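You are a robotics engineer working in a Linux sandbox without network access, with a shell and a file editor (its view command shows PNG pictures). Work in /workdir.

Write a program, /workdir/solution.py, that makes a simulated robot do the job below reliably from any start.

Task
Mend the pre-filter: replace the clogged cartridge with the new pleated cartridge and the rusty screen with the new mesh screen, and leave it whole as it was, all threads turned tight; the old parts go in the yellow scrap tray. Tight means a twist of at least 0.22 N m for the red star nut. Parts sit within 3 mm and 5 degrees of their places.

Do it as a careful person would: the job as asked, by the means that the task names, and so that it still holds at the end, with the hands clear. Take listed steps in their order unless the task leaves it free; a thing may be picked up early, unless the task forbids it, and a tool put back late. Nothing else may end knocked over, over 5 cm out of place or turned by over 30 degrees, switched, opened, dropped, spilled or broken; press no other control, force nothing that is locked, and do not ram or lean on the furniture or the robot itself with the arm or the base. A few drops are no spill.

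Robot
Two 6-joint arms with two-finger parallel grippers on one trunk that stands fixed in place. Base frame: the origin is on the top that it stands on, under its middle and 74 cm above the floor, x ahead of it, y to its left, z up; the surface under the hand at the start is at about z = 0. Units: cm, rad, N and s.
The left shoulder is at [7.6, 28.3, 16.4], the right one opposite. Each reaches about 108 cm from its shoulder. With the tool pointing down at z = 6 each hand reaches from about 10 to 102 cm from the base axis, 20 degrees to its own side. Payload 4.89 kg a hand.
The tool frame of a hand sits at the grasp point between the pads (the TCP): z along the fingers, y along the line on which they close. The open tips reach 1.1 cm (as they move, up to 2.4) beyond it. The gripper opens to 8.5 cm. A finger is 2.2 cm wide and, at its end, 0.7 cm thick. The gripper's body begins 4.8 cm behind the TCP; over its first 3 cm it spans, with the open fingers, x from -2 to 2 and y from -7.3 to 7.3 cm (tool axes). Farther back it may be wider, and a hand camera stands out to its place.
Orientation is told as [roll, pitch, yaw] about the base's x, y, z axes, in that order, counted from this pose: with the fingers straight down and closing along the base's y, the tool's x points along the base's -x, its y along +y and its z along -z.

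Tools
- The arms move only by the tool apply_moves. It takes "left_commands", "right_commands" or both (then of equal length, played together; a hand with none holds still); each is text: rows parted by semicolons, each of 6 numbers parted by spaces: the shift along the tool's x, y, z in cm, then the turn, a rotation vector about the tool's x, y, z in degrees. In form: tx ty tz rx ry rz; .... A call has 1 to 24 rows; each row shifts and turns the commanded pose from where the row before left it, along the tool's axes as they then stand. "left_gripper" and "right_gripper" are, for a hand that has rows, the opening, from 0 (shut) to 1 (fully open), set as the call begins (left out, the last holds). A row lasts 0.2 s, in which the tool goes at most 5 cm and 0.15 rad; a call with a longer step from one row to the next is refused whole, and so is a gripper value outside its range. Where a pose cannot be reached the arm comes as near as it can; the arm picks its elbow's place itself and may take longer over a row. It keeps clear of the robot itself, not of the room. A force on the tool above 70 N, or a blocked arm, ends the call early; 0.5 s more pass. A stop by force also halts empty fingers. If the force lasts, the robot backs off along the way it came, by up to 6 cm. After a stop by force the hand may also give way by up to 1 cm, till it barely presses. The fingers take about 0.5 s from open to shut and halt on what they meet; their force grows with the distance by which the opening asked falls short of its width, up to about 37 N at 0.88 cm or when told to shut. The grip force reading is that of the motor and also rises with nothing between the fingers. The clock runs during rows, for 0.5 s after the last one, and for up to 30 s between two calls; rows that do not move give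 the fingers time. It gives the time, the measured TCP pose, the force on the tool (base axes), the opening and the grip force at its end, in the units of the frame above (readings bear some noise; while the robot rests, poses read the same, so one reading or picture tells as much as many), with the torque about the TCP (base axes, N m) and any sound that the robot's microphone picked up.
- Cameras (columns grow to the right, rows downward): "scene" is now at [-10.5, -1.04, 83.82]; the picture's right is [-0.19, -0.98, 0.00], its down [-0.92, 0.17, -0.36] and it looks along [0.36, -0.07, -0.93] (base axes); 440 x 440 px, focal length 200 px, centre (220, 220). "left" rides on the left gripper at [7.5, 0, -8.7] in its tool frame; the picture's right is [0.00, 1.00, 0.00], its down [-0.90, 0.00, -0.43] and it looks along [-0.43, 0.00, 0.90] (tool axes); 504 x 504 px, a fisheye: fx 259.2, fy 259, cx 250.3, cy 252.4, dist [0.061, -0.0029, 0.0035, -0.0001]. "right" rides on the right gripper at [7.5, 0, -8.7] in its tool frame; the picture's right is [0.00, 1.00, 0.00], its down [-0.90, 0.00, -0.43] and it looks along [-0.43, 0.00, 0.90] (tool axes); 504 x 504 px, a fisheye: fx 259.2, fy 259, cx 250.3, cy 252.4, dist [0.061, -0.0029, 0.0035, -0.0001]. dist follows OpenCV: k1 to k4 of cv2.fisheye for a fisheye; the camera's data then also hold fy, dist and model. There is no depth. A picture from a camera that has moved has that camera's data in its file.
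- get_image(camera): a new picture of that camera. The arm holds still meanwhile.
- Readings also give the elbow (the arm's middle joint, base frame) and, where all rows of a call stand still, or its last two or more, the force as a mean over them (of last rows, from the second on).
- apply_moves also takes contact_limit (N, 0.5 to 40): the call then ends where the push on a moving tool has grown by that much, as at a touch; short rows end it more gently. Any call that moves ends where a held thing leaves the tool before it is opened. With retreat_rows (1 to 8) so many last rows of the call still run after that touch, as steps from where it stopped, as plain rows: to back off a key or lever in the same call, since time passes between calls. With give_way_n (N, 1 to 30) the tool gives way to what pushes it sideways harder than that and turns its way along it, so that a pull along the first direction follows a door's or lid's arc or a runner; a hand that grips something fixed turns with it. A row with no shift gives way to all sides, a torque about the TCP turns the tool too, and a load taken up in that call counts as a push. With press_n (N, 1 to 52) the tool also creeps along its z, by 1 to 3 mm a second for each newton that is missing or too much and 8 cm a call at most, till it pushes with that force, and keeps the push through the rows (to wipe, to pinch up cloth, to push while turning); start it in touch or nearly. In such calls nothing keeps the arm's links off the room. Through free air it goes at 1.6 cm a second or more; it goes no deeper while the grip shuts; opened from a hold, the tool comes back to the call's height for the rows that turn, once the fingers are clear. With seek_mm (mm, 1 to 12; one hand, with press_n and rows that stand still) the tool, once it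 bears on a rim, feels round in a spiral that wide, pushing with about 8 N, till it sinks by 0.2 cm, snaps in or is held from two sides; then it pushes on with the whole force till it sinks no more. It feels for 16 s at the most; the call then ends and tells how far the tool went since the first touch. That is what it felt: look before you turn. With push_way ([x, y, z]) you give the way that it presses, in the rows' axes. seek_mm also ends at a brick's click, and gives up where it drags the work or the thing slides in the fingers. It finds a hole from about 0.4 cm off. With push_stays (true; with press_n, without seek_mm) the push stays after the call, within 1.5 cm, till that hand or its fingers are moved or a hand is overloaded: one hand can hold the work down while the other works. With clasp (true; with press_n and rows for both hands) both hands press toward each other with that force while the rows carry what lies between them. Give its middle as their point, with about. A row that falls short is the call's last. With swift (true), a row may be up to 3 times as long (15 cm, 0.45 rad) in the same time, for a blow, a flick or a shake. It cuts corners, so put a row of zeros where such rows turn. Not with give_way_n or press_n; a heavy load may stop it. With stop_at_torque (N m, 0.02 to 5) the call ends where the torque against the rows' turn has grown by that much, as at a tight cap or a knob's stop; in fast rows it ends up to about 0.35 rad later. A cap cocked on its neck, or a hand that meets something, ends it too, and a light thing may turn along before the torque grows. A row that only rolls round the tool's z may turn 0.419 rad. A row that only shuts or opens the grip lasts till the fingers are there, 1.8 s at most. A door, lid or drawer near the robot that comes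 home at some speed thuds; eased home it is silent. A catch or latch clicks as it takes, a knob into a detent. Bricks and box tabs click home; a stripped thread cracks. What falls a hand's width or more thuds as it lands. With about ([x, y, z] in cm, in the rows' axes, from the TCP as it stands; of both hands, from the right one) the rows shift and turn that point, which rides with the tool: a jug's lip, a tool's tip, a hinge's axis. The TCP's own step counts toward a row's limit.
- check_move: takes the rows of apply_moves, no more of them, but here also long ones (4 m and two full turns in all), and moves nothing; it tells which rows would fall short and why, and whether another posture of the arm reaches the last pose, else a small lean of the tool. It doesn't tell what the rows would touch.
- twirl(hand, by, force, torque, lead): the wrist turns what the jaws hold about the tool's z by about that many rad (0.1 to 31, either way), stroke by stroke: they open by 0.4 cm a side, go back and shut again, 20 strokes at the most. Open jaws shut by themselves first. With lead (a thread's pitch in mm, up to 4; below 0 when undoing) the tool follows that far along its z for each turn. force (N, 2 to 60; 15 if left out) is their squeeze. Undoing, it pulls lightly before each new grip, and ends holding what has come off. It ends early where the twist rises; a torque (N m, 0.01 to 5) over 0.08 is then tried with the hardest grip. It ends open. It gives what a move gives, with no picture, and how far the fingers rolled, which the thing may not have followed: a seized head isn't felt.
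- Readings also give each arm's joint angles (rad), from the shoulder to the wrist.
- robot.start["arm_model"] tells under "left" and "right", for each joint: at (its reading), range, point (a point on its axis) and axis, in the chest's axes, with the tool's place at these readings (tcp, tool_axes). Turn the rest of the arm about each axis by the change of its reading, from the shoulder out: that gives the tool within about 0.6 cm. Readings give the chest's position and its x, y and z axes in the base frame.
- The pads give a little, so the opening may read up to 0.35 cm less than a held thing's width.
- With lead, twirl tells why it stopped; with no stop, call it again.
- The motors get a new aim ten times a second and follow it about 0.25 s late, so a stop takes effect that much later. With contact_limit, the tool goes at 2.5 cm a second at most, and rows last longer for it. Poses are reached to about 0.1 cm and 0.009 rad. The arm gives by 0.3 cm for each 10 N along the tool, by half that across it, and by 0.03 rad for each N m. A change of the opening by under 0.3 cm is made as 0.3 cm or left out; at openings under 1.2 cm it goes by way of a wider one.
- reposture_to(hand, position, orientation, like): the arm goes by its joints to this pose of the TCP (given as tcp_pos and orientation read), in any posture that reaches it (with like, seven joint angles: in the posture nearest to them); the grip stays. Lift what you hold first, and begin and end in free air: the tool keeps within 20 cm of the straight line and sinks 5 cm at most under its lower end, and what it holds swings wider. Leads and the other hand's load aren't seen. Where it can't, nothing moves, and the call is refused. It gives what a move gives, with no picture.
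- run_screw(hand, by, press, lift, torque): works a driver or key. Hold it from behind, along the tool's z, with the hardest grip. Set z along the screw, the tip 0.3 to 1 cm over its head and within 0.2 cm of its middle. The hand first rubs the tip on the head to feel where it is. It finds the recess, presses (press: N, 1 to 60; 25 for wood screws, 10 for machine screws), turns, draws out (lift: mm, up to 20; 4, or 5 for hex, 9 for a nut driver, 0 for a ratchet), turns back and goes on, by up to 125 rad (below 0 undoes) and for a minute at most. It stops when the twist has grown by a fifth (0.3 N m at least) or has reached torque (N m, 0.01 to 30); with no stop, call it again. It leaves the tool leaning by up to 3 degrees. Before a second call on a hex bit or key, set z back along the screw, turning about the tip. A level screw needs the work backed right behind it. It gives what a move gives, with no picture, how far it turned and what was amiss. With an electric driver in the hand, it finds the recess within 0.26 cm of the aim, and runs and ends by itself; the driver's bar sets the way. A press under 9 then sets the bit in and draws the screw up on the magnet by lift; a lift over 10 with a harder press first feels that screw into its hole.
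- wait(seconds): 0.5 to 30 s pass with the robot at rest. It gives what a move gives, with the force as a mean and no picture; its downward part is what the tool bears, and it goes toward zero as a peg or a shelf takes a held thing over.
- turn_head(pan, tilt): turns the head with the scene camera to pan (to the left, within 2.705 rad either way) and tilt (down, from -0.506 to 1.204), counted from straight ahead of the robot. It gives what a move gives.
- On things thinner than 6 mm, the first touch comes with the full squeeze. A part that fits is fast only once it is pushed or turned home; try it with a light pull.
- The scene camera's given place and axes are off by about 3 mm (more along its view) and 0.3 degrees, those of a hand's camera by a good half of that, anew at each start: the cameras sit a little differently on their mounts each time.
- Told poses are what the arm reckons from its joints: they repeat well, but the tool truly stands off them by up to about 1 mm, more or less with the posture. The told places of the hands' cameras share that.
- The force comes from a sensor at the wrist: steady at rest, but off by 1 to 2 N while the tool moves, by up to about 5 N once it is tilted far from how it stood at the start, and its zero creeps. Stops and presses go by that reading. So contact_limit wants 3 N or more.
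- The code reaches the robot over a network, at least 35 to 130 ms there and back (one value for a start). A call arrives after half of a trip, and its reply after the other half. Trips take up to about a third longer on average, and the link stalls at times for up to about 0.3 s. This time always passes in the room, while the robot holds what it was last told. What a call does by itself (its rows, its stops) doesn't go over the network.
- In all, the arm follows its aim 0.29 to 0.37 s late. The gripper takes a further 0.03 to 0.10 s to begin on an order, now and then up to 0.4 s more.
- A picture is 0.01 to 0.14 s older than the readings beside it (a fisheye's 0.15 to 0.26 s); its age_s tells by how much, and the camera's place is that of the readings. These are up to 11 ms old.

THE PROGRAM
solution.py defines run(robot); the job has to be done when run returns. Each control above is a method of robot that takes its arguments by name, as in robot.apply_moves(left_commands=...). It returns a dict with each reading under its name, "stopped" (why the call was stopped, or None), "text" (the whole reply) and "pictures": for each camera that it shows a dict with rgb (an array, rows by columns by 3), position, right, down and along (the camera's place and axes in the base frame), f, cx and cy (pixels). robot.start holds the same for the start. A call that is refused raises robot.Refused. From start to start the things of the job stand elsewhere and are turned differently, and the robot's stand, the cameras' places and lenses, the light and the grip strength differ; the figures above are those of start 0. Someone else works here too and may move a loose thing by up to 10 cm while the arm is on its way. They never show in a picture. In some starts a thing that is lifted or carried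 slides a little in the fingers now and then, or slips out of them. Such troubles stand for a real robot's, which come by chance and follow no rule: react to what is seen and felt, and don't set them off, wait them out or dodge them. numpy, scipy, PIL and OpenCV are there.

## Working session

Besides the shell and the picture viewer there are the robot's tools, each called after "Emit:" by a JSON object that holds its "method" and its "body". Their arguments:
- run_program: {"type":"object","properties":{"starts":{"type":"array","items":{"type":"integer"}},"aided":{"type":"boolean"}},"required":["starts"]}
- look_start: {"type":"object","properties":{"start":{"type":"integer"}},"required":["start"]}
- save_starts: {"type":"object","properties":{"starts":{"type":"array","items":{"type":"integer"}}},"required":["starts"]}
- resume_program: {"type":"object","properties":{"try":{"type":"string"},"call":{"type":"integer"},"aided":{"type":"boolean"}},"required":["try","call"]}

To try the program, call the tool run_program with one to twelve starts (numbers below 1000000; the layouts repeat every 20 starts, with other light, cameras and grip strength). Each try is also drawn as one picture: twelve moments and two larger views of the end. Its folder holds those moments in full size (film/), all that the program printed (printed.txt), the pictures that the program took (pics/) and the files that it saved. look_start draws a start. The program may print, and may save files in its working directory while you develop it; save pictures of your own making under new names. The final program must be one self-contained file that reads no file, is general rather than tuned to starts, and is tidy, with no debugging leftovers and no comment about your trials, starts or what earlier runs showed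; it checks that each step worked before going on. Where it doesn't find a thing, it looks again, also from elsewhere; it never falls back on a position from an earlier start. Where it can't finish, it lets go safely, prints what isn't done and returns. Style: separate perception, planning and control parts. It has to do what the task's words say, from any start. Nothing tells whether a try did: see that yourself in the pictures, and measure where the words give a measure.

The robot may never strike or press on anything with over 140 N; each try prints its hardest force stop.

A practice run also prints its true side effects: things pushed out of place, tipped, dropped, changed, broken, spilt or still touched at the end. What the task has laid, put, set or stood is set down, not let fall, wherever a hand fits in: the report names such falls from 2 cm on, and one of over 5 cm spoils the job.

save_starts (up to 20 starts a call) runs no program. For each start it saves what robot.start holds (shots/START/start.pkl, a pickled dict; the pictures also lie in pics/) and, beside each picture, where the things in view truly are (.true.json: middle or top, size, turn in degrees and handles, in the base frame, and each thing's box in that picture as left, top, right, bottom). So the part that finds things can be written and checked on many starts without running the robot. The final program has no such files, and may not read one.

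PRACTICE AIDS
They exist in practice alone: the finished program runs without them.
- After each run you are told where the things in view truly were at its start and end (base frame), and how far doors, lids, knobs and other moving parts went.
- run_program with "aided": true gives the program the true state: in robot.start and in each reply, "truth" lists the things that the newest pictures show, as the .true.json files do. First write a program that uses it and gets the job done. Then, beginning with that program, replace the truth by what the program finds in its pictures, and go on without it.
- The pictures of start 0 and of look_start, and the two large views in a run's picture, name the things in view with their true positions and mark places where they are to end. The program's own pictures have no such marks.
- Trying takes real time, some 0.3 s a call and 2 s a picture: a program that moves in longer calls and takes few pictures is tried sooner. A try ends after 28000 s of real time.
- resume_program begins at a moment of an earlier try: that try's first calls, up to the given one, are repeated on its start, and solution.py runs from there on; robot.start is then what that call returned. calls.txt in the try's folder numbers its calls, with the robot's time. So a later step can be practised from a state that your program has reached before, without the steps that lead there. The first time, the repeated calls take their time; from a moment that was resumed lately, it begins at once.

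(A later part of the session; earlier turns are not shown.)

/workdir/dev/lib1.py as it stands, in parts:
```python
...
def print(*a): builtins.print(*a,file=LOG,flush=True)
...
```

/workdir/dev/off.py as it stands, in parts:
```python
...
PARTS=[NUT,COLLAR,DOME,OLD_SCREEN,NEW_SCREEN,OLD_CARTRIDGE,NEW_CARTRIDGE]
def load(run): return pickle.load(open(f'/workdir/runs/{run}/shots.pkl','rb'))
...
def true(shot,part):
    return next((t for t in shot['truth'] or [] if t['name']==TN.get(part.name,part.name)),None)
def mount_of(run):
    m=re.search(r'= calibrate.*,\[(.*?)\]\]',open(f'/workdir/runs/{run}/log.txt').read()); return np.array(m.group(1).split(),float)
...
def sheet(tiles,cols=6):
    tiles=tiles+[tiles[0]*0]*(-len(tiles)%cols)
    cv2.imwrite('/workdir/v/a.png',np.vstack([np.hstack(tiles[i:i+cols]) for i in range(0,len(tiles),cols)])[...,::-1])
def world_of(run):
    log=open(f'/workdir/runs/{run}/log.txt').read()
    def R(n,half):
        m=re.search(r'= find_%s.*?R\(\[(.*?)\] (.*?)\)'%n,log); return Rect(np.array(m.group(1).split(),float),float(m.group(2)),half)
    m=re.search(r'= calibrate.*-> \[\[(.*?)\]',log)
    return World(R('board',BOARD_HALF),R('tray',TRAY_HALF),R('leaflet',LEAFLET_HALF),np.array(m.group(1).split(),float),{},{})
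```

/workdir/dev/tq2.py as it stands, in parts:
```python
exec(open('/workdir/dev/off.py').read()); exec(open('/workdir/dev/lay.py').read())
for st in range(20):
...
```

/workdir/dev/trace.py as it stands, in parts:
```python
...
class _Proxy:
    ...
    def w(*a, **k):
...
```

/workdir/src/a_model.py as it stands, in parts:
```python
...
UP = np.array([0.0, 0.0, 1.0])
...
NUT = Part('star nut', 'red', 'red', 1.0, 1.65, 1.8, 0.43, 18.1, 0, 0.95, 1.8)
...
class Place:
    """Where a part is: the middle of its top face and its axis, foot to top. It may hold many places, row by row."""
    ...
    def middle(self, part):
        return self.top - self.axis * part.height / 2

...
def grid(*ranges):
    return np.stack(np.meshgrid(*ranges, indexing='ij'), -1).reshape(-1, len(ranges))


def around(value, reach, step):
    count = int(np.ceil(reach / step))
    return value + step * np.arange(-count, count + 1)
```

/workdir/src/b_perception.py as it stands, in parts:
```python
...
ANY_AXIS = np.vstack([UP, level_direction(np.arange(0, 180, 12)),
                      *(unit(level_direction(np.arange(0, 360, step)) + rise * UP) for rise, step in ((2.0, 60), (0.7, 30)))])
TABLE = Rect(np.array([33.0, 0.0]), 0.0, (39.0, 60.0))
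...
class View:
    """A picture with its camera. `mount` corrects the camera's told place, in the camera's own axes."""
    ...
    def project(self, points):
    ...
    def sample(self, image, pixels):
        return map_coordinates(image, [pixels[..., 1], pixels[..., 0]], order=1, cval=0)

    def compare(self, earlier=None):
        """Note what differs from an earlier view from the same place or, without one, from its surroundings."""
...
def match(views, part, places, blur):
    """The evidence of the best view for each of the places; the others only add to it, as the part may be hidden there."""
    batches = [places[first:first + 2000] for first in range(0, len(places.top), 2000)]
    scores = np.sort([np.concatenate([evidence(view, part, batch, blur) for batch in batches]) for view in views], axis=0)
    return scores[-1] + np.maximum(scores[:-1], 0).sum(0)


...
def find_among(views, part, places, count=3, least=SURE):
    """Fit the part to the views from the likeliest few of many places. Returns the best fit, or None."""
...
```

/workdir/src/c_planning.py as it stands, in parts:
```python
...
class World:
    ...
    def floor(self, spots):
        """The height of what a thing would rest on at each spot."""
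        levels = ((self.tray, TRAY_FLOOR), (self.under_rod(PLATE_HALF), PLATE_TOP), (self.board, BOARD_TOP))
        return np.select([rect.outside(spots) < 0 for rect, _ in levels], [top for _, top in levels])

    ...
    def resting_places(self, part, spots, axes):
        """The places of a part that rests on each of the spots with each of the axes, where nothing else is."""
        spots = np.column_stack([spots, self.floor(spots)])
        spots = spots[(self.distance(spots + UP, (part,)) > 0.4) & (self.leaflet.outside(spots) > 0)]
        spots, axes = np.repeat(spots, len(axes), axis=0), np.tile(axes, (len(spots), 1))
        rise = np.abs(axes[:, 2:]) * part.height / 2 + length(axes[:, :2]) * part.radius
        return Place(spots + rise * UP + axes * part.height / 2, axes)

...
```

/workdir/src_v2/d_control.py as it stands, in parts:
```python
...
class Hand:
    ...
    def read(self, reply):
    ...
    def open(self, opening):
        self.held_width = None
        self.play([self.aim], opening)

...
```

```bash
cd /workdir && sed -n 985,1075p runs/015_start81/log.txt | cut -c1-170
```

```text
> feel_top collar
   #569 t957 appl p[17.13,5.53,21.92] F[0.1,-0.5,-0.3] Tz0.00 w4.00  
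   #570 t958 appl{gripper: 0.18} p[17.13,5.53,21.91] F[0.2,-0.5,-0.7] Tz0.00 w1.54  
   #571 t961 appl{contact_limit: 4.0} p[17.11,5.49,18.72] F[0.3,-0.3,0.8] Tz0.00 w1.54 STOP in row 13 (left hand): the force on the tool changed by as much as was asked; 
   #572 t962 appl p[17.12,5.5,20.22] F[-0.4,0.0,-0.5] Tz-0.02 w1.54  
< feel_top 16.27
< fit True
> transfer star nut _
> take star nut
> pick_up star nut
> come_over _ 7.95
> travel [Q([31.97 -4.98 10.6 ] h-20 [0. 0. 0.])] 5.50
   #575 t966 appl{gripper: 0.65} p[31.93,-4.96,10.56] F[0.0,-0.5,-0.4] Tz-0.01 w5.50  
< come_over G(Q([31.97 -4.98  2.65] h-20 [0. 0. 0.]) o5.5)
> aim_anew star nut G(Q([31.97 -4.98  2.65] h-20 [0. 0. 0.]) o5.5)
   #576 shot 77
  = find_standing V77 star nut -> P([31.92 -5.04  1.82] [0. 0. 1.]) TRUE [32.0, -5.0, 0.9] top0.0 tilt180
< aim_anew G(Q([31.92 -5.04  2.67] h-20 [0. 0. 0.]) o5.5)
   #577 t968 appl p[31.93,-4.95,6.56] F[0.6,-0.2,-0.3] Tz-0.01 w5.50  
> aim_anew star nut G(Q([31.92 -5.04  2.67] h-20 [0. 0. 0.]) o5.5)
   #578 shot 78
  = find_standing V78 star nut -> P([31.95 -5.02  1.82] [0. 0. 1.]) TRUE [32.0, -5.0, 0.9] top0.0 tilt180
< aim_anew G(Q([31.95 -5.02  2.67] h-20 [0. 0. 0.]) o5.5)
   #579 t970 appl p[31.93,-4.95,6.57] F[0.2,-0.5,0.0] Tz-0.01 w5.50  
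> take_hold star nut G(Q([31.95 -5.02  2.67] h-20 [0. 0. 0.]) o5.5) 5.00
   #580 t972 appl{contact_limit: 5.0} p[31.94,-4.99,2.63] F[-0.1,-0.1,-0.3] Tz-0.02 w5.50  
   #581 t974 appl{gripper: 0.0} p[31.94,-4.99,2.66] F[0.0,-0.2,-0.4] Tz-0.01 w3.33  
   #582 shot 79
   #583 t976 appl p[31.93,-4.99,4.67] F[0.5,-0.4,-0.8] Tz-0.02 w3.33  
> screw_on star nut
> line_up
> travel _
   #585 t979 appl p[24.17,3.0,23.28] F[-0.1,-0.4,-0.5] Tz-0.01 w3.33  
   #586 shot 80
  = find_rod_tip V80 [17.12  5.53] -> [17.14  5.55] TRUE [17.1, 5.5, 9.2]
> measure_slide V80
  = find_held V80 star nut -> P([24.17  2.99 22.48] [0. 0. 1.]) TRUE [24.2, 3.0, 21.5] top20.6 tilt180
< measure_slide -0.04
< line_up True
> thread_on_rod 107.36 1.00
   #587 t984 appl p[17.2,5.61,23.31] F[0.4,-0.4,-0.7] Tz0.00 w3.33  
   #588 t986 appl p[17.18,5.59,21.97] F[0.1,-0.3,-0.9] Tz-0.01 w3.33  
   #589 t987 appl p[17.19,5.6,21.44] F[0.0,-0.5,-0.8] Tz0.00 w3.33  
   #590 t988 appl p[17.18,5.58,21.55] F[0.4,-0.2,-0.5] Tz0.00 w3.33  
   #591 t990 appl p[17.08,5.48,21.52] F[0.3,0.1,-0.9] Tz-0.02 w3.33  
   #592 t991 appl p[17.18,5.58,21.51] F[0.0,-0.7,-0.2] Tz-0.01 w3.33  
> slide_down 107.36 1.00
   #593 t993 appl{contact_limit: 5.0} p[17.17,5.57,20.25] F[0.0,-0.9,-1.0] Tz-0.01 w3.33 STOP in row 6 (left hand): the force on the tool changed by as much as was asked;
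   #594 t994 wait{seconds: 0.5} p[17.17,5.58,20.25] F[-0.4,-0.7,-0.5] Tz-0.01 w3.33  
   #595 t995 appl p[17.17,5.58,20.36] F[-0.4,-0.5,-1.0] Tz-0.02 w3.33  
   #596 t996 appl{contact_limit: 5.0} p[17.14,5.57,20.23] F[0.0,-1.6,-0.6] Tz-0.02 w3.33 STOP in row 3 (left hand): the force on the tool changed by as much as was asked;
   #597 t998 wait{seconds: 0.5} p[17.14,5.54,20.2] F[-0.1,-0.8,-0.5] Tz-0.02 w3.33  
   #598 t999 appl p[17.15,5.57,20.31] F[0.1,-0.6,-0.8] Tz-0.02 w3.33  
   #599 t1001 appl{contact_limit: 5.0} p[17.12,5.51,18.92] F[0.4,-1.3,0.6] Tz-0.01 w3.33 STOP in row 6 (left hand): the force on the tool changed by as much as was asked;
< slide_down 0.02
< thread_on_rod True
   #600 t1004 appl{stop_at_torque: 0.2} p[17.2,5.56,18.92] F[-0.6,-0.4,3.9] Tz0.01 w3.33  
   #601 t1006 appl{gripper: 0.6} p[17.2,5.56,18.92] F[-0.3,-0.3,-0.2] Tz-0.01 w5.12  
   #602 t1010 appl p[17.2,5.54,18.76] F[0.3,-0.4,-0.7] Tz-0.01 w5.12  
   #603 t1011 appl{gripper: 0.0} p[17.15,5.53,18.76] F[-0.4,0.0,-0.1] Tz-0.03 w3.36  
   #604 t1014 appl{stop_at_torque: 0.2} p[17.15,5.53,18.75] F[-0.3,-0.5,3.5] Tz0.01 w3.33  
   #605 t1016 appl{gripper: 0.6} p[17.16,5.52,18.64] F[0.0,-0.2,-0.3] Tz-0.01 w5.12  
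   #606 t1019 appl p[17.2,5.52,18.61] F[0.5,-0.4,-0.1] Tz-0.02 w5.12  
   #607 t1021 appl{gripper: 0.0} p[17.16,5.51,18.63] F[0.0,-0.1,0.0] Tz-0.01 w3.33  
   #608 t1025 appl{stop_at_torque: 0.2} p[17.16,5.52,18.62] F[-0.3,-0.8,3.6] Tz0.00 w3.33  
   #609 t1026 appl{gripper: 0.6} p[17.14,5.54,18.5] F[0.0,-0.1,0.1] Tz-0.01 w5.12  
   #610 t1030 appl p[17.18,5.54,18.48] F[0.0,-0.1,-0.2] Tz0.00 w5.12  
   #611 t1031 appl{gripper: 0.0} p[17.14,5.57,18.48] F[-0.6,-2.8,-0.6] Tz0.00 w3.33  
   #612 t1035 appl{stop_at_torque: 0.2} p[17.18,5.59,18.44] F[0.0,-2.5,2.5] Tz0.01 w3.33  
   #613 t1036 appl{gripper: 0.6} p[17.17,5.58,18.33] F[0.3,-0.8,-0.2] Tz-0.01 w5.12  
   #614 t1040 appl p[17.18,5.57,18.31] F[0.4,-0.6,-0.1] Tz-0.01 w5.12  
   #615 t1042 appl{gripper: 0.0} p[17.17,5.57,18.32] F[0.2,-0.4,-0.3] Tz-0.01 w3.46  
   #616 t1045 appl{stop_at_torque: 0.2} p[17.17,5.57,18.31] F[0.2,-0.3,3.3] Tz0.01 w3.33  
   #617 t1046 appl{gripper: 0.6} p[17.17,5.57,18.21] F[-0.3,-0.3,-0.3] Tz0.01 w5.12  
   #618 t1050 appl p[17.17,5.57,18.17] F[0.0,0.0,-0.4] Tz-0.01 w5.12  
   #619 t1052 appl{gripper: 0.0} p[17.17,5.57,18.2] F[0.1,-0.4,-0.3] Tz-0.01 w3.46  
   #620 t1057 appl{stop_at_torque: 0.1} p[17.18,5.55,18.19] F[0.2,-0.1,-0.1] Tz0.00 w3.46  
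   #621 t1062 appl{stop_at_torque: 0.1} p[17.16,5.57,18.2] F[-0.3,-0.7,-0.3] Tz-0.01 w3.46  
   #622 t1063 appl{gripper: 0.6} p[17.16,5.57,18.19] F[-0.4,-0.6,-0.7] Tz0.00 w5.09  
   #623 t1067 appl p[17.17,5.56,18.16] F[-0.1,-0.6,-0.6] Tz-0.01 w5.09  
   #624 t1069 appl{gripper: 0.0} p[17.16,5.56,18.17] F[-0.3,-0.5,0.0] Tz-0.01 w3.52  
   #625 t1074 appl{stop_at_torque: 0.1} p[17.17,5.54,18.18] F[-0.3,0.1,0.1] Tz-0.01 w3.52  
   #626 t1079 appl{stop_at_torque: 0.1} p[17.15,5.55,18.18] F[-0.2,0.2,0.0] Tz-0.01 w3.52  
   #627 t1080 appl{gripper: 0.6} p[17.15,5.55,18.18] F[0.0,-0.1,0.0] Tz-0.02 w5.09  
   #628 t1084 appl p[17.2,5.54,18.24] F[0.1,-0.1,-0.1] Tz-0.02 w5.09  
   #629 t1086 appl{gripper: 0.0} p[17.18,5.59,18.24] F[-0.3,0.0,-0.1] Tz0.00 w3.55  
   #630 t1091 appl{stop_at_torque: 0.1} p[17.17,5.57,18.25] F[0.1,-0.1,2.7] Tz-0.01 w3.55  
   #631 t1096 appl{stop_at_torque: 0.1} p[17.16,5.58,18.24] F[0.2,-0.5,0.1] Tz-0.01 w3.55  
   #632 t1097 appl{gripper: 0.6} p[17.16,5.58,18.24] F[0.2,-0.7,-0.1] Tz-0.01 w5.15  
   #633 t1101 appl p[17.17,5.57,18.2] F[0.4,-0.4,-0.1] Tz-0.01 w5.15  
   #634 t1103 appl{gripper: 0.0} p[17.17,5.57,18.23] F[0.1,-0.6,-0.2] Tz-0.01 w3.55  
```

```bash
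cd /workdir && sed -n 896,975p runs/015_start83/log.txt | cut -c1-150; cat runs/015_start8[13]/printed.txt
```

```text
> screw_on star nut
> line_up
> travel _
   #515 t805 appl p[23.9,-1.97,23.54] F[-0.2,0.4,0.3] Tz0.02 w3.55  
   #516 shot 80
  = find_rod_tip V80 [16.84  0.65] -> [16.88  0.64] TRUE [16.9, 0.5, 9.2]
> measure_slide V80
  = find_held V80 star nut -> P([23.88 -1.9  22.58] [-0.01 -0.    1.  ]) TRUE [23.9, -2.0, 21.7] top20.8 tilt180
< measure_slide 0.01
< line_up True
> thread_on_rod 102.60 1.00
   #517 t810 appl p[16.92,0.68,23.45] F[-0.1,-0.1,-0.2] Tz0.01 w3.55  
   #518 t812 appl p[16.9,0.68,22.15] F[-0.8,-0.3,0.0] Tz0.02 w3.55  
   #519 t813 appl p[16.91,0.7,21.66] F[0.0,-0.2,-0.2] Tz0.03 w3.55  
> slide_down 102.60 1.00
   #520 t815 appl{contact_limit: 5.0} p[16.93,0.68,20.23] F[-0.1,-0.2,0.0] Tz0.02 w3.55 STOP in row 6 (left hand): the force on the tool changed by as
   #521 t816 wait{seconds: 0.5} p[16.93,0.69,20.23] F[-0.3,-3.1,-0.5] Tz0.02 w3.55  
   #522 t817 appl p[16.93,0.66,20.42] F[-0.1,0.5,-0.3] Tz0.01 w3.55  
   #523 t819 appl{contact_limit: 5.0} p[16.92,0.64,19.0] F[0.4,0.5,1.3] Tz0.04 w3.55 STOP in row 6 (left hand): the force on the tool changed by as mu
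< slide_down -0.06
< thread_on_rod True
   #524 t822 appl{stop_at_torque: 0.2} p[16.91,0.64,18.98] F[-0.5,0.1,3.8] Tz0.03 w3.51  
   #525 t824 appl{gripper: 0.6} p[16.92,0.65,18.85] F[-0.7,0.3,0.0] Tz0.02 w5.11  
   #526 t827 appl p[16.92,0.67,18.87] F[0.5,-0.1,-0.3] Tz0.02 w5.11  
   #527 t829 appl{gripper: 0.0} p[16.93,0.66,18.9] F[0.2,-0.1,-0.2] Tz0.02 w3.44  
   #528 t833 appl{stop_at_torque: 0.2} p[16.93,0.65,18.86] F[-1.1,-1.6,5.0] Tz0.05 w3.33  
   #529 t834 appl{gripper: 0.6} p[16.93,0.65,18.86] F[-0.1,0.5,-0.1] Tz0.03 w5.11  
   #530 t838 appl p[16.94,0.67,18.67] F[0.2,0.0,0.4] Tz0.03 w5.11  
   #531 t840 appl{gripper: 0.0} p[16.94,0.67,18.69] F[0.0,0.1,0.7] Tz0.03 w3.37  
   #532 t844 appl{stop_at_torque: 0.2} p[16.93,0.66,18.68] F[-0.1,-0.1,3.2] Tz0.04 w3.37  
   #533 t845 appl{gripper: 0.6} p[16.94,0.7,18.56] F[-0.1,0.5,0.1] Tz0.02 w5.14  
   #534 t848 appl p[16.95,0.7,18.53] F[-0.5,0.2,-0.2] Tz0.03 w5.14  
   #535 t850 appl{gripper: 0.0} p[16.94,0.7,18.54] F[-0.4,0.2,0.3] Tz0.03 w3.33  
   #536 t854 appl{stop_at_torque: 0.2} p[16.95,0.66,18.55] F[0.0,0.5,3.8] Tz0.04 w3.33  
   #537 t855 appl{gripper: 0.6} p[16.94,0.66,18.43] F[0.0,0.0,-0.1] Tz0.03 w5.11  
   #538 t859 appl p[16.95,0.66,18.4] F[-0.1,-0.3,0.0] Tz0.03 w5.11  
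   #539 t860 appl{gripper: 0.0} p[16.95,0.66,18.4] F[-0.2,-0.1,-0.1] Tz0.03 w3.33  
   #540 t864 appl{stop_at_torque: 0.2} p[16.96,0.64,18.4] F[-0.3,0.0,3.3] Tz0.03 w3.33  
   #541 t865 appl{gripper: 0.6} p[16.92,0.65,18.26] F[0.0,0.1,0.3] Tz0.03 w5.11  
   #542 t869 appl p[16.94,0.64,18.23] F[0.1,-0.1,0.2] Tz0.04 w5.11  
   #543 t871 appl{gripper: 0.0} p[16.87,0.65,18.25] F[0.0,-0.3,0.1] Tz0.03 w3.44  
   #544 t876 appl{stop_at_torque: 0.1} p[16.9,0.66,18.26] F[0.3,-0.3,0.2] Tz0.03 w3.44  
   #545 t882 appl{stop_at_torque: 0.1} p[16.93,0.63,18.26] F[-0.1,0.2,0.1] Tz0.03 w3.44  
   #546 t883 appl{gripper: 0.6} p[16.93,0.63,18.26] F[0.0,0.4,-0.2] Tz0.02 w5.11  
   #547 t886 appl p[16.95,0.69,18.22] F[0.3,0.0,-0.1] Tz0.03 w5.11  
   #548 t888 appl{gripper: 0.0} p[16.9,0.69,18.24] F[0.6,-0.4,-0.1] Tz0.03 w3.51  
   #549 t894 appl{stop_at_torque: 0.1} p[16.95,0.62,18.25] F[0.6,-4.8,-0.3] Tz0.03 w3.51  
   #550 t898 appl{stop_at_torque: 0.1} p[16.87,0.68,18.26] F[0.3,-0.3,0.2] Tz0.01 w3.51  
   #551 t900 appl{gripper: 0.6} p[16.87,0.68,18.25] F[0.0,-0.5,-0.1] Tz0.02 w5.07  
   #552 t903 appl p[16.9,0.68,18.22] F[0.3,-0.2,-0.1] Tz0.03 w5.07  
   #553 t905 appl{gripper: 0.0} p[16.91,0.67,18.25] F[-0.1,0.2,0.2] Tz0.02 w3.55  
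   #554 t910 appl{stop_at_torque: 0.1} p[16.92,0.69,18.24] F[0.0,0.3,-0.6] Tz0.03 w3.55  
   #555 t915 appl{stop_at_torque: 0.1} p[16.94,0.66,18.26] F[0.4,-0.1,-0.2] Tz0.03 w3.55  
   #556 t916 appl{gripper: 0.6} p[16.94,0.66,18.26] F[0.3,-0.2,-0.3] Tz0.02 w5.11  
   #557 t920 appl p[16.95,0.65,18.23] F[-0.2,0.1,0.3] Tz0.02 w5.11  
   #558 t922 appl{gripper: 0.0} p[16.95,0.65,18.26] F[0.1,-0.1,-0.2] Tz0.02 w3.55  
   #559 t927 appl{stop_at_torque: 0.1} p[16.95,0.64,18.25] F[0.7,0.5,-0.5] Tz0.01 w3.55  
   #560 t932 appl{stop_at_torque: 0.1} p[16.91,0.63,18.26] F[0.3,0.0,-0.2] Tz0.02 w3.55  
   #561 t933 appl{gripper: 0.6} p[16.91,0.63,18.26] F[0.5,0.1,-0.2] Tz0.03 w5.11  
   #562 t937 appl p[16.94,0.68,18.24] F[0.2,-0.3,0.1] Tz0.02 w5.11  
   #563 t939 appl{gripper: 0.0} p[16.94,0.67,18.25] F[0.4,-0.6,0.7] Tz0.02 w3.51  
   #564 t944 appl{stop_at_torque: 0.1} p[16.93,0.66,18.26] F[0.5,0.4,-0.3] Tz0.03 w3.51  
   #565 t949 appl{stop_at_torque: 0.1} p[16.94,0.63,18.26] F[0.7,-0.4,0.2] Tz0.04 w3.51  
   #566 t950 appl{gripper: 0.6} p[16.94,0.63,18.25] F[0.4,-0.3,0.0] Tz0.03 w5.07  
   #567 t954 appl p[16.96,0.66,18.22] F[0.0,0.3,0.2] Tz0.01 w5.07  
   #568 t955 appl{gripper: 0.0} p[16.95,0.65,18.24] F[0.3,0.5,0.8] Tz0.00 w3.44  
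   #569 t961 appl{stop_at_torque: 0.1} p[16.94,0.64,18.24] F[0.5,0.4,0.1] Tz0.04 w3.44  
   #570 t966 appl{stop_at_torque: 0.1} p[16.93,0.68,18.25] F[0.1,0.2,0.4] Tz0.01 w3.44  
> let_go
   #571 t967 appl{gripper: 0.58} p[16.93,0.68,18.24] F[0.0,0.1,0.4] Tz0.02 w4.88  
   #572 t968 appl p[16.92,0.72,22.72] F[0.3,-0.5,-0.6] Tz0.01 w4.88  
> feel_top star nut
   #573 t970 appl p[16.92,0.67,24.21] F[0.9,-0.2,-0.1] Tz0.02 w4.88  
   #574 t971 appl{gripper: 0.18} p[16.92,0.67,24.21] F[0.8,0.0,0.1] Tz0.01 w1.48  
   #575 t974 appl{contact_limit: 4.0} p[16.92,0.69,20.44] F[0.2,-0.1,1.1] Tz0.04 w1.48  
   #576 t976 appl p[16.92,0.67,21.89] F[0.3,0.2,-0.4] Tz0.01 w1.48  
< screw_on False
> take star nut
> unscrew_nut
   #577 t977 appl p[16.94,0.63,20.42] F[-3.1,4.4,25.7] Tz0.04 w1.52  
Stopped: the arm did not get where it was sent. Not done: screw on the star nut.
| star@53 (30,4)14/180 e0.2 R | star@74 (36,-8)84/90 e0.2 R | star@116 (31,-6)12 R | dome@296 (46,-21)85/90 e0.7 R (33,6)85/90 e0.0 R feel R (33,6)88/90 e0.2 R | dome@390 (35,10)88/90 e0.2 R feel R (33,6)88/90 e0.3 R feel | dome@484 (32,5)0/0 e0.3 feel no-screw_on:star@652 !unscre@653
t 1166 real 1508 shots 81
Stopped: the arm did not get where it was sent. Not done: screw on the star nut.
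| star@58 (22,-10)0/180 e0.4 | coll@103 (30,0)6 !take_h@125 (32,1)13 R | coll@169 (33,-20)83 R | coll@213 (32,-17)38 R | coll@255 (31,-18)7 !come_o@266 (31,-18)15 R slide:dome:0.6 no-screw_on:star@576 !unscre@577
t 985 real 1302 shots 81
```

```bash
cd /workdir && cat > /tmp/n.py <<'EOF'
exec(open('/workdir/dev/off.py').read())
tiles=[]
for run in ('015_start81','015_start83','015_start80','015_start82','015_start84','015_start85'):
    S=load(run); m=mount_of(run)
    for i,s in enumerate(S):
        t=true(s,NUT)
        if t and ('aim' in s['tag'] ) and 'star' in s['tag'] and len(tiles)<24:
            v=View(s['pic'],m); c=v.project(np.array(t['centre'],float)).astype(int)
            r=55; im=cv2.getRectSubPix(s['pic']['rgb'],(2*r,2*r),tuple(map(float,c))); im=cv2.resize(im,(240,240),interpolation=cv2.INTER_CUBIC)
            cv2.putText(im,'%s %d tilt%d'%(run[-2:],i,t['tilt']),(2,12),0,0.45,(255,255,0),1); tiles.append(im)
sheet(tiles,6)
EOF
python /tmp/n.py
```

```text
(no output)
```

View /workdir/v/a.png

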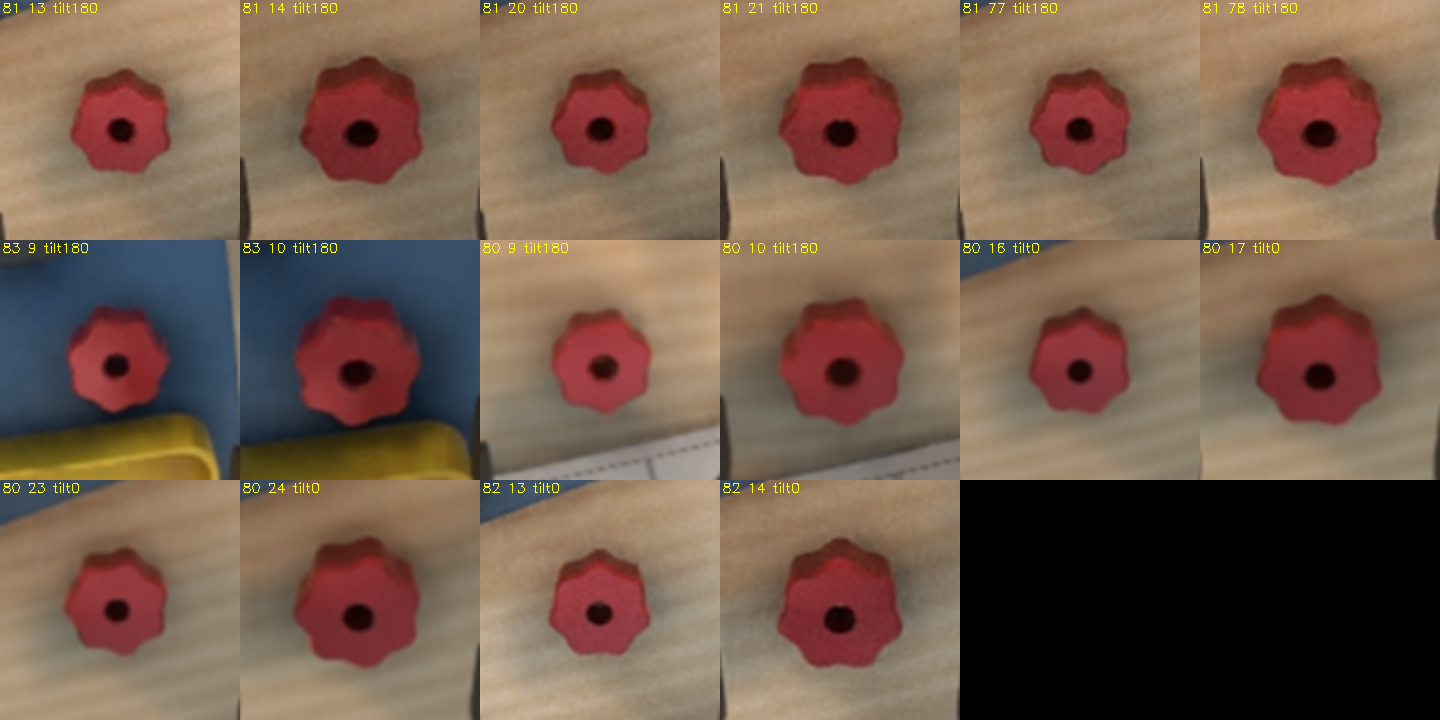

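```bash
cd /workdir && python - <<'EOF'
import pickle,cv2,numpy as np
S=pickle.load(open('runs/015_start80/shots.pkl','rb'))
ims=[S[31]['pic']['rgb'],S[32]['pic']['rgb']]
import glob
f=sorted(glob.glob('runs/015_start80/film/*'))
print(f)
a=np.hstack(ims)[...,::-1]
b=cv2.imread(f[8]); b=cv2.resize(b,(int(b.shape[1]*504/b.shape[0]),504))
cv2.imwrite('v/a.png',np.hstack([a,b]))
EOF
```

```text
['runs/015_start80/film/00_0s.png', 'runs/015_start80/film/01_27s.png', 'runs/015_start80/film/02_52s.png', 'runs/015_start80/film/03_78s.png', 'runs/015_start80/film/04_104s.png', 'runs/015_start80/film/05_132s.png', 'runs/015_start80/film/06_182s.png', 'runs/015_start80/film/07_231s.png', 'runs/015_start80/film/08_291s.png', 'runs/015_start80/film/09_368s.png', 'runs/015_start80/film/10_458s.png', 'runs/015_start80/film/11_554s.png']
```

View /workdir/v/a.png

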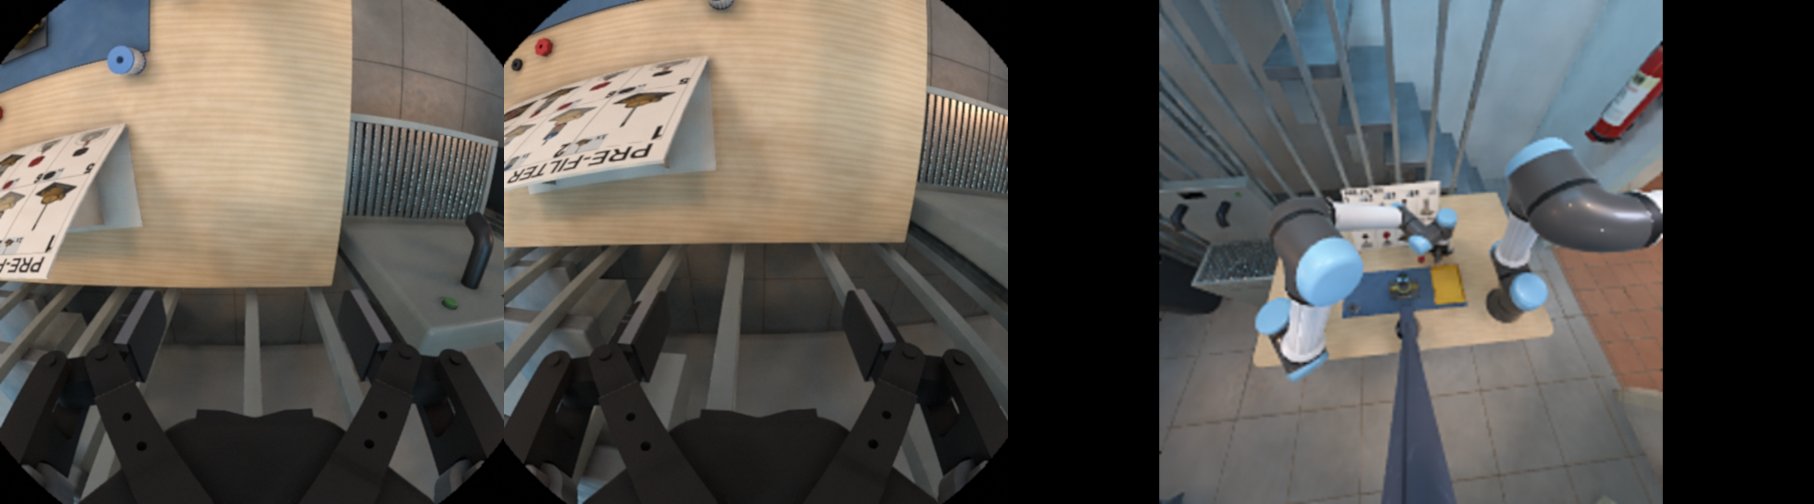

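```bash
cd /workdir && ls shots | tr '\n' ' '; python - <<'EOF'
import pickle,cv2,numpy as np,glob,os
T=[]
for s in range(20):
    d=pickle.load(open(f'shots/{s}/start.pkl','rb')); im=d['pictures']['scene']['rgb'].copy()
    im=cv2.resize(im,(330,330),interpolation=cv2.INTER_AREA); cv2.putText(im,str(s),(2,14),0,0.6,(255,255,0),2); T.append(im)
cv2.imwrite('v/a.png',np.vstack([np.hstack(T[i:i+5]) for i in range(0,20,5)])[...,::-1])
EOF
```

```text
0 1 10 11 12 13 14 15 16 17 18 19 2 3 4 5 6 7 8 9 
```

View /workdir/v/a.png

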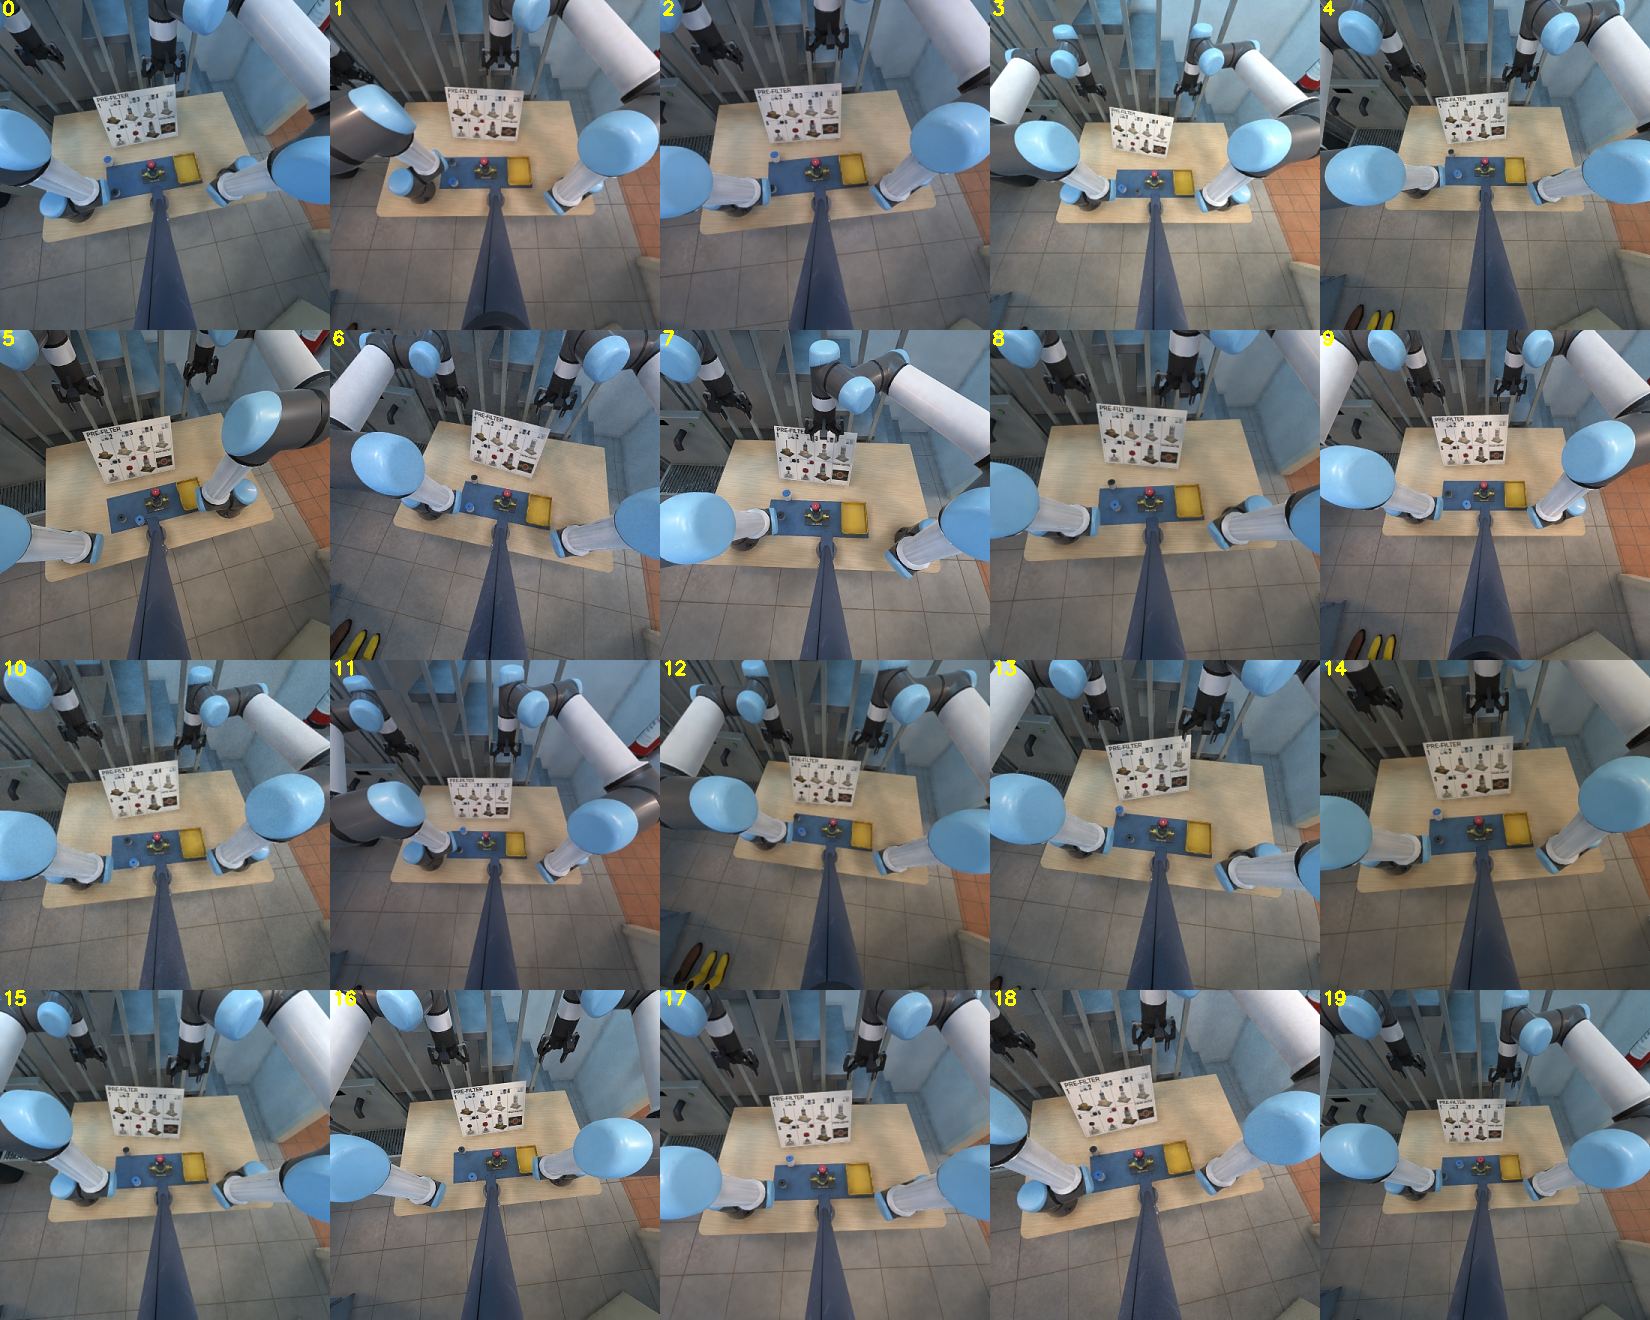

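```bash
cd /workdir && nproc && cat > dev/ts1.py <<'EOF'
# offline check of find_stray on the recorded searches
exec(open('/workdir/dev/off.py').read())
from multiprocessing import Pool
def episodes(run):
    log=open(f'/workdir/runs/{run}/log.txt').read()
    return [(run,[int(v) for v in re.findall(r'\d+',m.group(1))],next(p for p in PARTS if p.name==m.group(2))) for m in re.finditer(r'= find_stray \[(.*?)\] (.*?) ->',log)]
def setup(ep):
    run,idx,part=ep; S=load(run); m=mount_of(run); w=world_of(run)
    views=[]
    for i in idx:
        v=View(S[i]['pic'],m); d=[np.linalg.norm(np.array(S[k]['pic']['position'])-S[i]['pic']['position']) for k in range(3)]
        views.append(v.compare(View(S[int(np.argmin(d))]['pic'],m) if min(d)<2 else None))
    T={}
    for i in idx:
        for p in PARTS:
            t=true(S[i],p)
            if t: T[p]=t
    for p,t in T.items():
        c=np.array(t['centre'],float)
        if p is not part and np.linalg.norm(c[:2]-w.rod)>1 and (t['tilt']<5 or t['tilt']>175): w.loose[p]=Place(c+UP*p.height/2,UP)
    return views,w,T.get(part)
def classes(ep):
    run,idx,part=ep; views,w,t=setup(ep)
    spots = TABLE.centre + grid(*(around(0, half, 0.5) for half in TABLE.half))
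    middles = np.column_stack([spots, w.floor(spots) + part.radius])
    fresh = sum(view.sample(cv2.blur(view.fresh, (7, 7)), view.project(middles)) for view in views)
    out=''
    for name,axes in (('up',ANY_AXIS[:1]),('lie',ANY_AXIS[1:16]),('tilt',ANY_AXIS[16:])):
        P=w.resting_places(part, spots[fresh > 0.3 * len(views)], axes)
        pl=find_among(views,part,P,4,-9) if len(P.top) else None
        if pl is None: out+=' | %s none'%name; continue
        sc=match(views,part,pl[None],1.0)[0]
        out+=' | %s %.2f t%.0f e%.1f'%(name,sc,np.degrees(np.arccos(min(1,abs(pl.axis[2])))),np.linalg.norm(pl.middle(part)-t['centre']) if t else -1)
    return '%s %d %s T%s %s'%(run[2:3]+run[-2:],idx[0],part.name[:5],t and (t['centre'],t['tilt']),out)
if __name__=='__main__':
    E=[e for r in sorted(glob.glob('/workdir/runs/01[45]_*')) for e in episodes(r.split('/')[-1])]
    E=[e for e in E if len(e[1])==3]; print(len(E))
    with Pool(4) as p:
        for l in p.imap(classes,E): print(l,flush=True)
EOF
OMP_NUM_THREADS=1 timeout 560 python dev/ts1.py
```

```text
2
49
580 6 star  T([36.0, -9.4, 0.9], 180)  | up 1.80 t0 e0.2 | lie 1.38 t45 e0.6 | tilt 1.86 t7 e0.2
580 12 star  T([36.9, 1.8, 0.9], 0)  | up 1.75 t0 e0.2 | lie 1.37 t47 e0.5 | tilt 1.84 t9 e0.3
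580 19 star  T([30.9, -9.0, 0.9], 0)  | up 1.71 t0 e0.2 | lie 1.43 t38 e0.6 | tilt 1.85 t16 e0.1
580 28 dome T([16.9, 0.5, 10.0], 0)  | up -0.24 t0 e5.3 | lie 0.26 t75 e11.3 | tilt 0.28 t16 e4.4
580 35 dome T([16.9, 0.5, 10.0], 0)  | up -0.16 t0 e4.7 | lie 0.27 t74 e11.9 | tilt 0.30 t17 e3.9
580 42 dome T([16.9, 0.5, 10.0], 0)  | up -0.13 t0 e5.6 | lie 0.26 t74 e11.9 | tilt 0.27 t17 e4.4
580 49 dome T([16.9, 0.5, 10.0], 0)  | up -0.14 t0 e5.5 | lie 0.28 t74 e11.6 | tilt 0.31 t17 e3.7
580 56 dome T([16.9, 0.5, 10.0], 0)  | up -0.23 t0 e5.3 | lie 0.27 t75 e12.1 | tilt 0.26 t38 e7.6
580 63 dome T([16.9, 0.5, 10.0], 0)  | up -0.13 t0 e5.6 | lie 0.27 t74 e11.5 | tilt 0.32 t16 e3.3
581 6 star  T([30.3, 4.3, 0.9], 180)  | up 1.74 t0 e0.1 | lie 0.98 t63 e0.2 | tilt 1.83 t13 e0.2
581 9 star  T([36.5, -8.4, 1.7], 90)  | up 0.81 t0 e0.7 | lie 1.62 t84 e0.2 | tilt 1.17 t67 e0.3
581 16 star  TNone  | up 1.77 t0 e-1.0 | lie 1.39 t38 e-1.0 | tilt 1.90 t12 e-1.0
581 41 dome T([45.4, -20.9, 2.8], 90)  | up 0.23 t0 e28.4 | lie 0.81 t85 e0.6 | tilt 0.54 t60 e2.3
581 44 dome T([33.1, 5.9, 2.8], 90)  | up 0.22 t0 e21.6 | lie 1.45 t85 e0.1 | tilt 1.45 t85 e0.0
581 50 dome T([32.7, 5.8, 2.8], 90)  | up 0.21 t0 e21.2 | lie 1.31 t88 e0.2 | tilt 1.20 t79 e0.3
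581 53 dome T([34.7, 9.3, 2.8], 90)  | up 0.21 t0 e25.1 | lie 1.28 t89 e0.2 | tilt 0.74 t64 e0.2
581 59 dome T([33.0, 5.8, 2.8], 90)  | up 0.23 t0 e21.3 | lie 1.32 t88 e0.3 | tilt 1.27 t88 e0.2
581 66 dome T([32.0, 5.3, 5.4], 0)  | up 1.75 t0 e0.3 | lie 0.50 t84 e22.6 | tilt 0.59 t48 e21.2
582 6 star  T([24.1, -9.3, 2.3], 90)  | up 0.60 t0 e1.1 | lie 2.11 t87 e0.1 | tilt 2.12 t88 e0.1
582 9 star  T([31.5, 0.1, 1.7], 90)  | up 0.86 t0 e0.7 | lie 1.79 t89 e0.1 | tilt 1.09 t69 e0.6
582 17 colla T([34.3, -18.4, 0.5], 0)  | up 1.84 t0 e0.5 | lie 1.88 t54 e0.3 | tilt 1.90 t7 e0.4
582 22 colla T([34.3, -18.4, 0.5], 0)  | up 1.83 t0 e0.2 | lie 1.97 t50 e0.3 | tilt 2.00 t42 e0.3
582 29 colla T([32.6, -21.0, 0.5], 180)  | up 1.80 t0 e0.4 | lie 1.91 t55 e0.3 | tilt 1.92 t55 e0.3
582 37 dome T([17.1, 0.5, 10.0], 0)  | up -0.22 t0 e5.9 | lie 0.25 t74 e11.5 | tilt 0.30 t38 e7.4
583 6 star  T([22.6, -9.7, 1.5], 180)  | up 2.05 t0 e0.4 | lie 1.77 t36 e0.7 | tilt 2.06 t22 e0.6
583 13 colla TNone  | up 1.92 t0 e-1.0 | lie 1.78 t47 e-1.0 | tilt 1.94 t8 e-1.0
583 20 colla TNone  | up 1.88 t0 e-1.0 | lie 1.77 t47 e-1.0 | tilt 1.93 t13 e-1.0
583 27 colla TNone  | up 1.01 t0 e-1.0 | lie 1.72 t82 e-1.0 | tilt 1.67 t62 e-1.0
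583 34 colla TNone  | up 1.75 t0 e-1.0 | lie 1.79 t55 e-1.0 | tilt 1.84 t39 e-1.0
583 41 colla TNone  | up 1.91 t0 e-1.0 | lie 1.86 t52 e-1.0 | tilt 2.04 t13 e-1.0
583 46 colla TNone  | up 1.93 t0 e-1.0 | lie 1.88 t50 e-1.0 | tilt 2.07 t15 e-1.0
584 7 colla T([22.2, 3.7, 1.8], 90)  | up 0.20 t0 e13.4 | lie 1.11 t80 e0.2 | tilt 1.11 t80 e0.2
584 17 rusty T([14.2, -17.4, 3.3], 0)  | up 2.36 t0 e0.2 | lie 0.79 t89 e0.3 | tilt 2.41 t3 e0.3
584 28 clogg T([17.1, 0.5, 7.4], 0)  | up 0.00 t0 e5.0 | lie 0.52 t81 e18.9 | tilt 0.60 t53 e15.0
584 31 clogg T([17.1, 0.5, 7.3], 0)  | up -0.08 t0 e4.4 | lie 1.70 t87 e15.7 | tilt 1.56 t81 e15.3
584 34 clogg T([17.1, 0.5, 7.3], 0)  | up 0.04 t0 e4.9 | lie 1.27 t86 e17.6 | tilt 1.27 t86 e17.6
584 39 clogg T([17.1, 0.5, 7.3], 0)  | up 0.05 t0 e5.0 | lie 1.25 t86 e18.2 | tilt 1.24 t86 e18.2
584 44 clogg T([17.1, 0.5, 7.3], 0)  | up 0.02 t0 e4.9 | lie 1.27 t87 e18.1 | tilt 1.26 t87 e17.9
584 49 clogg T([17.1, 0.5, 7.3], 0)  | up 0.03 t0 e5.0 | lie 1.28 t86 e18.7 | tilt 1.27 t86 e18.7
584 54 clogg T([17.1, 0.5, 7.3], 0)  | up 0.01 t0 e4.9 | lie 1.27 t86 e19.0 | tilt 1.26 t86 e19.0
584 59 clogg T([17.1, 0.5, 7.3], 0)  | up 0.04 t0 e4.9 | lie 1.27 t86 e19.3 | tilt 0.89 t71 e18.9
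585 7 colla T([30.1, -18.8, 0.5], 0)  | up 1.86 t0 e0.1 | lie 1.86 t54 e0.2 | tilt 1.95 t9 e0.3
585 12 colla T([30.1, -18.8, 0.5], 0)  | up 1.85 t0 e0.1 | lie 1.86 t51 e0.3 | tilt 1.99 t11 e0.5
585 17 colla T([30.1, -18.8, 0.5], 0)  | up 1.81 t0 e0.2 | lie 1.83 t52 e0.3 | tilt 1.86 t3 e0.7
585 22 colla T([30.1, -18.8, 0.5], 0)  | up 1.89 t0 e0.5 | lie 1.86 t51 e0.3 | tilt 2.00 t10 e0.4
585 27 colla T([30.1, -18.8, 0.5], 0)  | up 1.86 t0 e0.5 | lie 1.83 t58 e0.1 | tilt 1.98 t13 e0.5
585 32 colla T([30.1, -18.8, 0.5], 0)  | up 1.86 t0 e0.5 | lie 1.86 t51 e0.2 | tilt 1.99 t12 e0.4
585 39 colla T([31.4, -20.4, 0.5], 0)  | up 1.80 t0 e0.6 | lie 1.87 t56 e0.3 | tilt 1.83 t35 e0.2
585 46 colla TNone  | up 1.84 t0 e-1.0 | lie 1.72 t47 e-1.0 | tilt 1.90 t14 e-1.0
```

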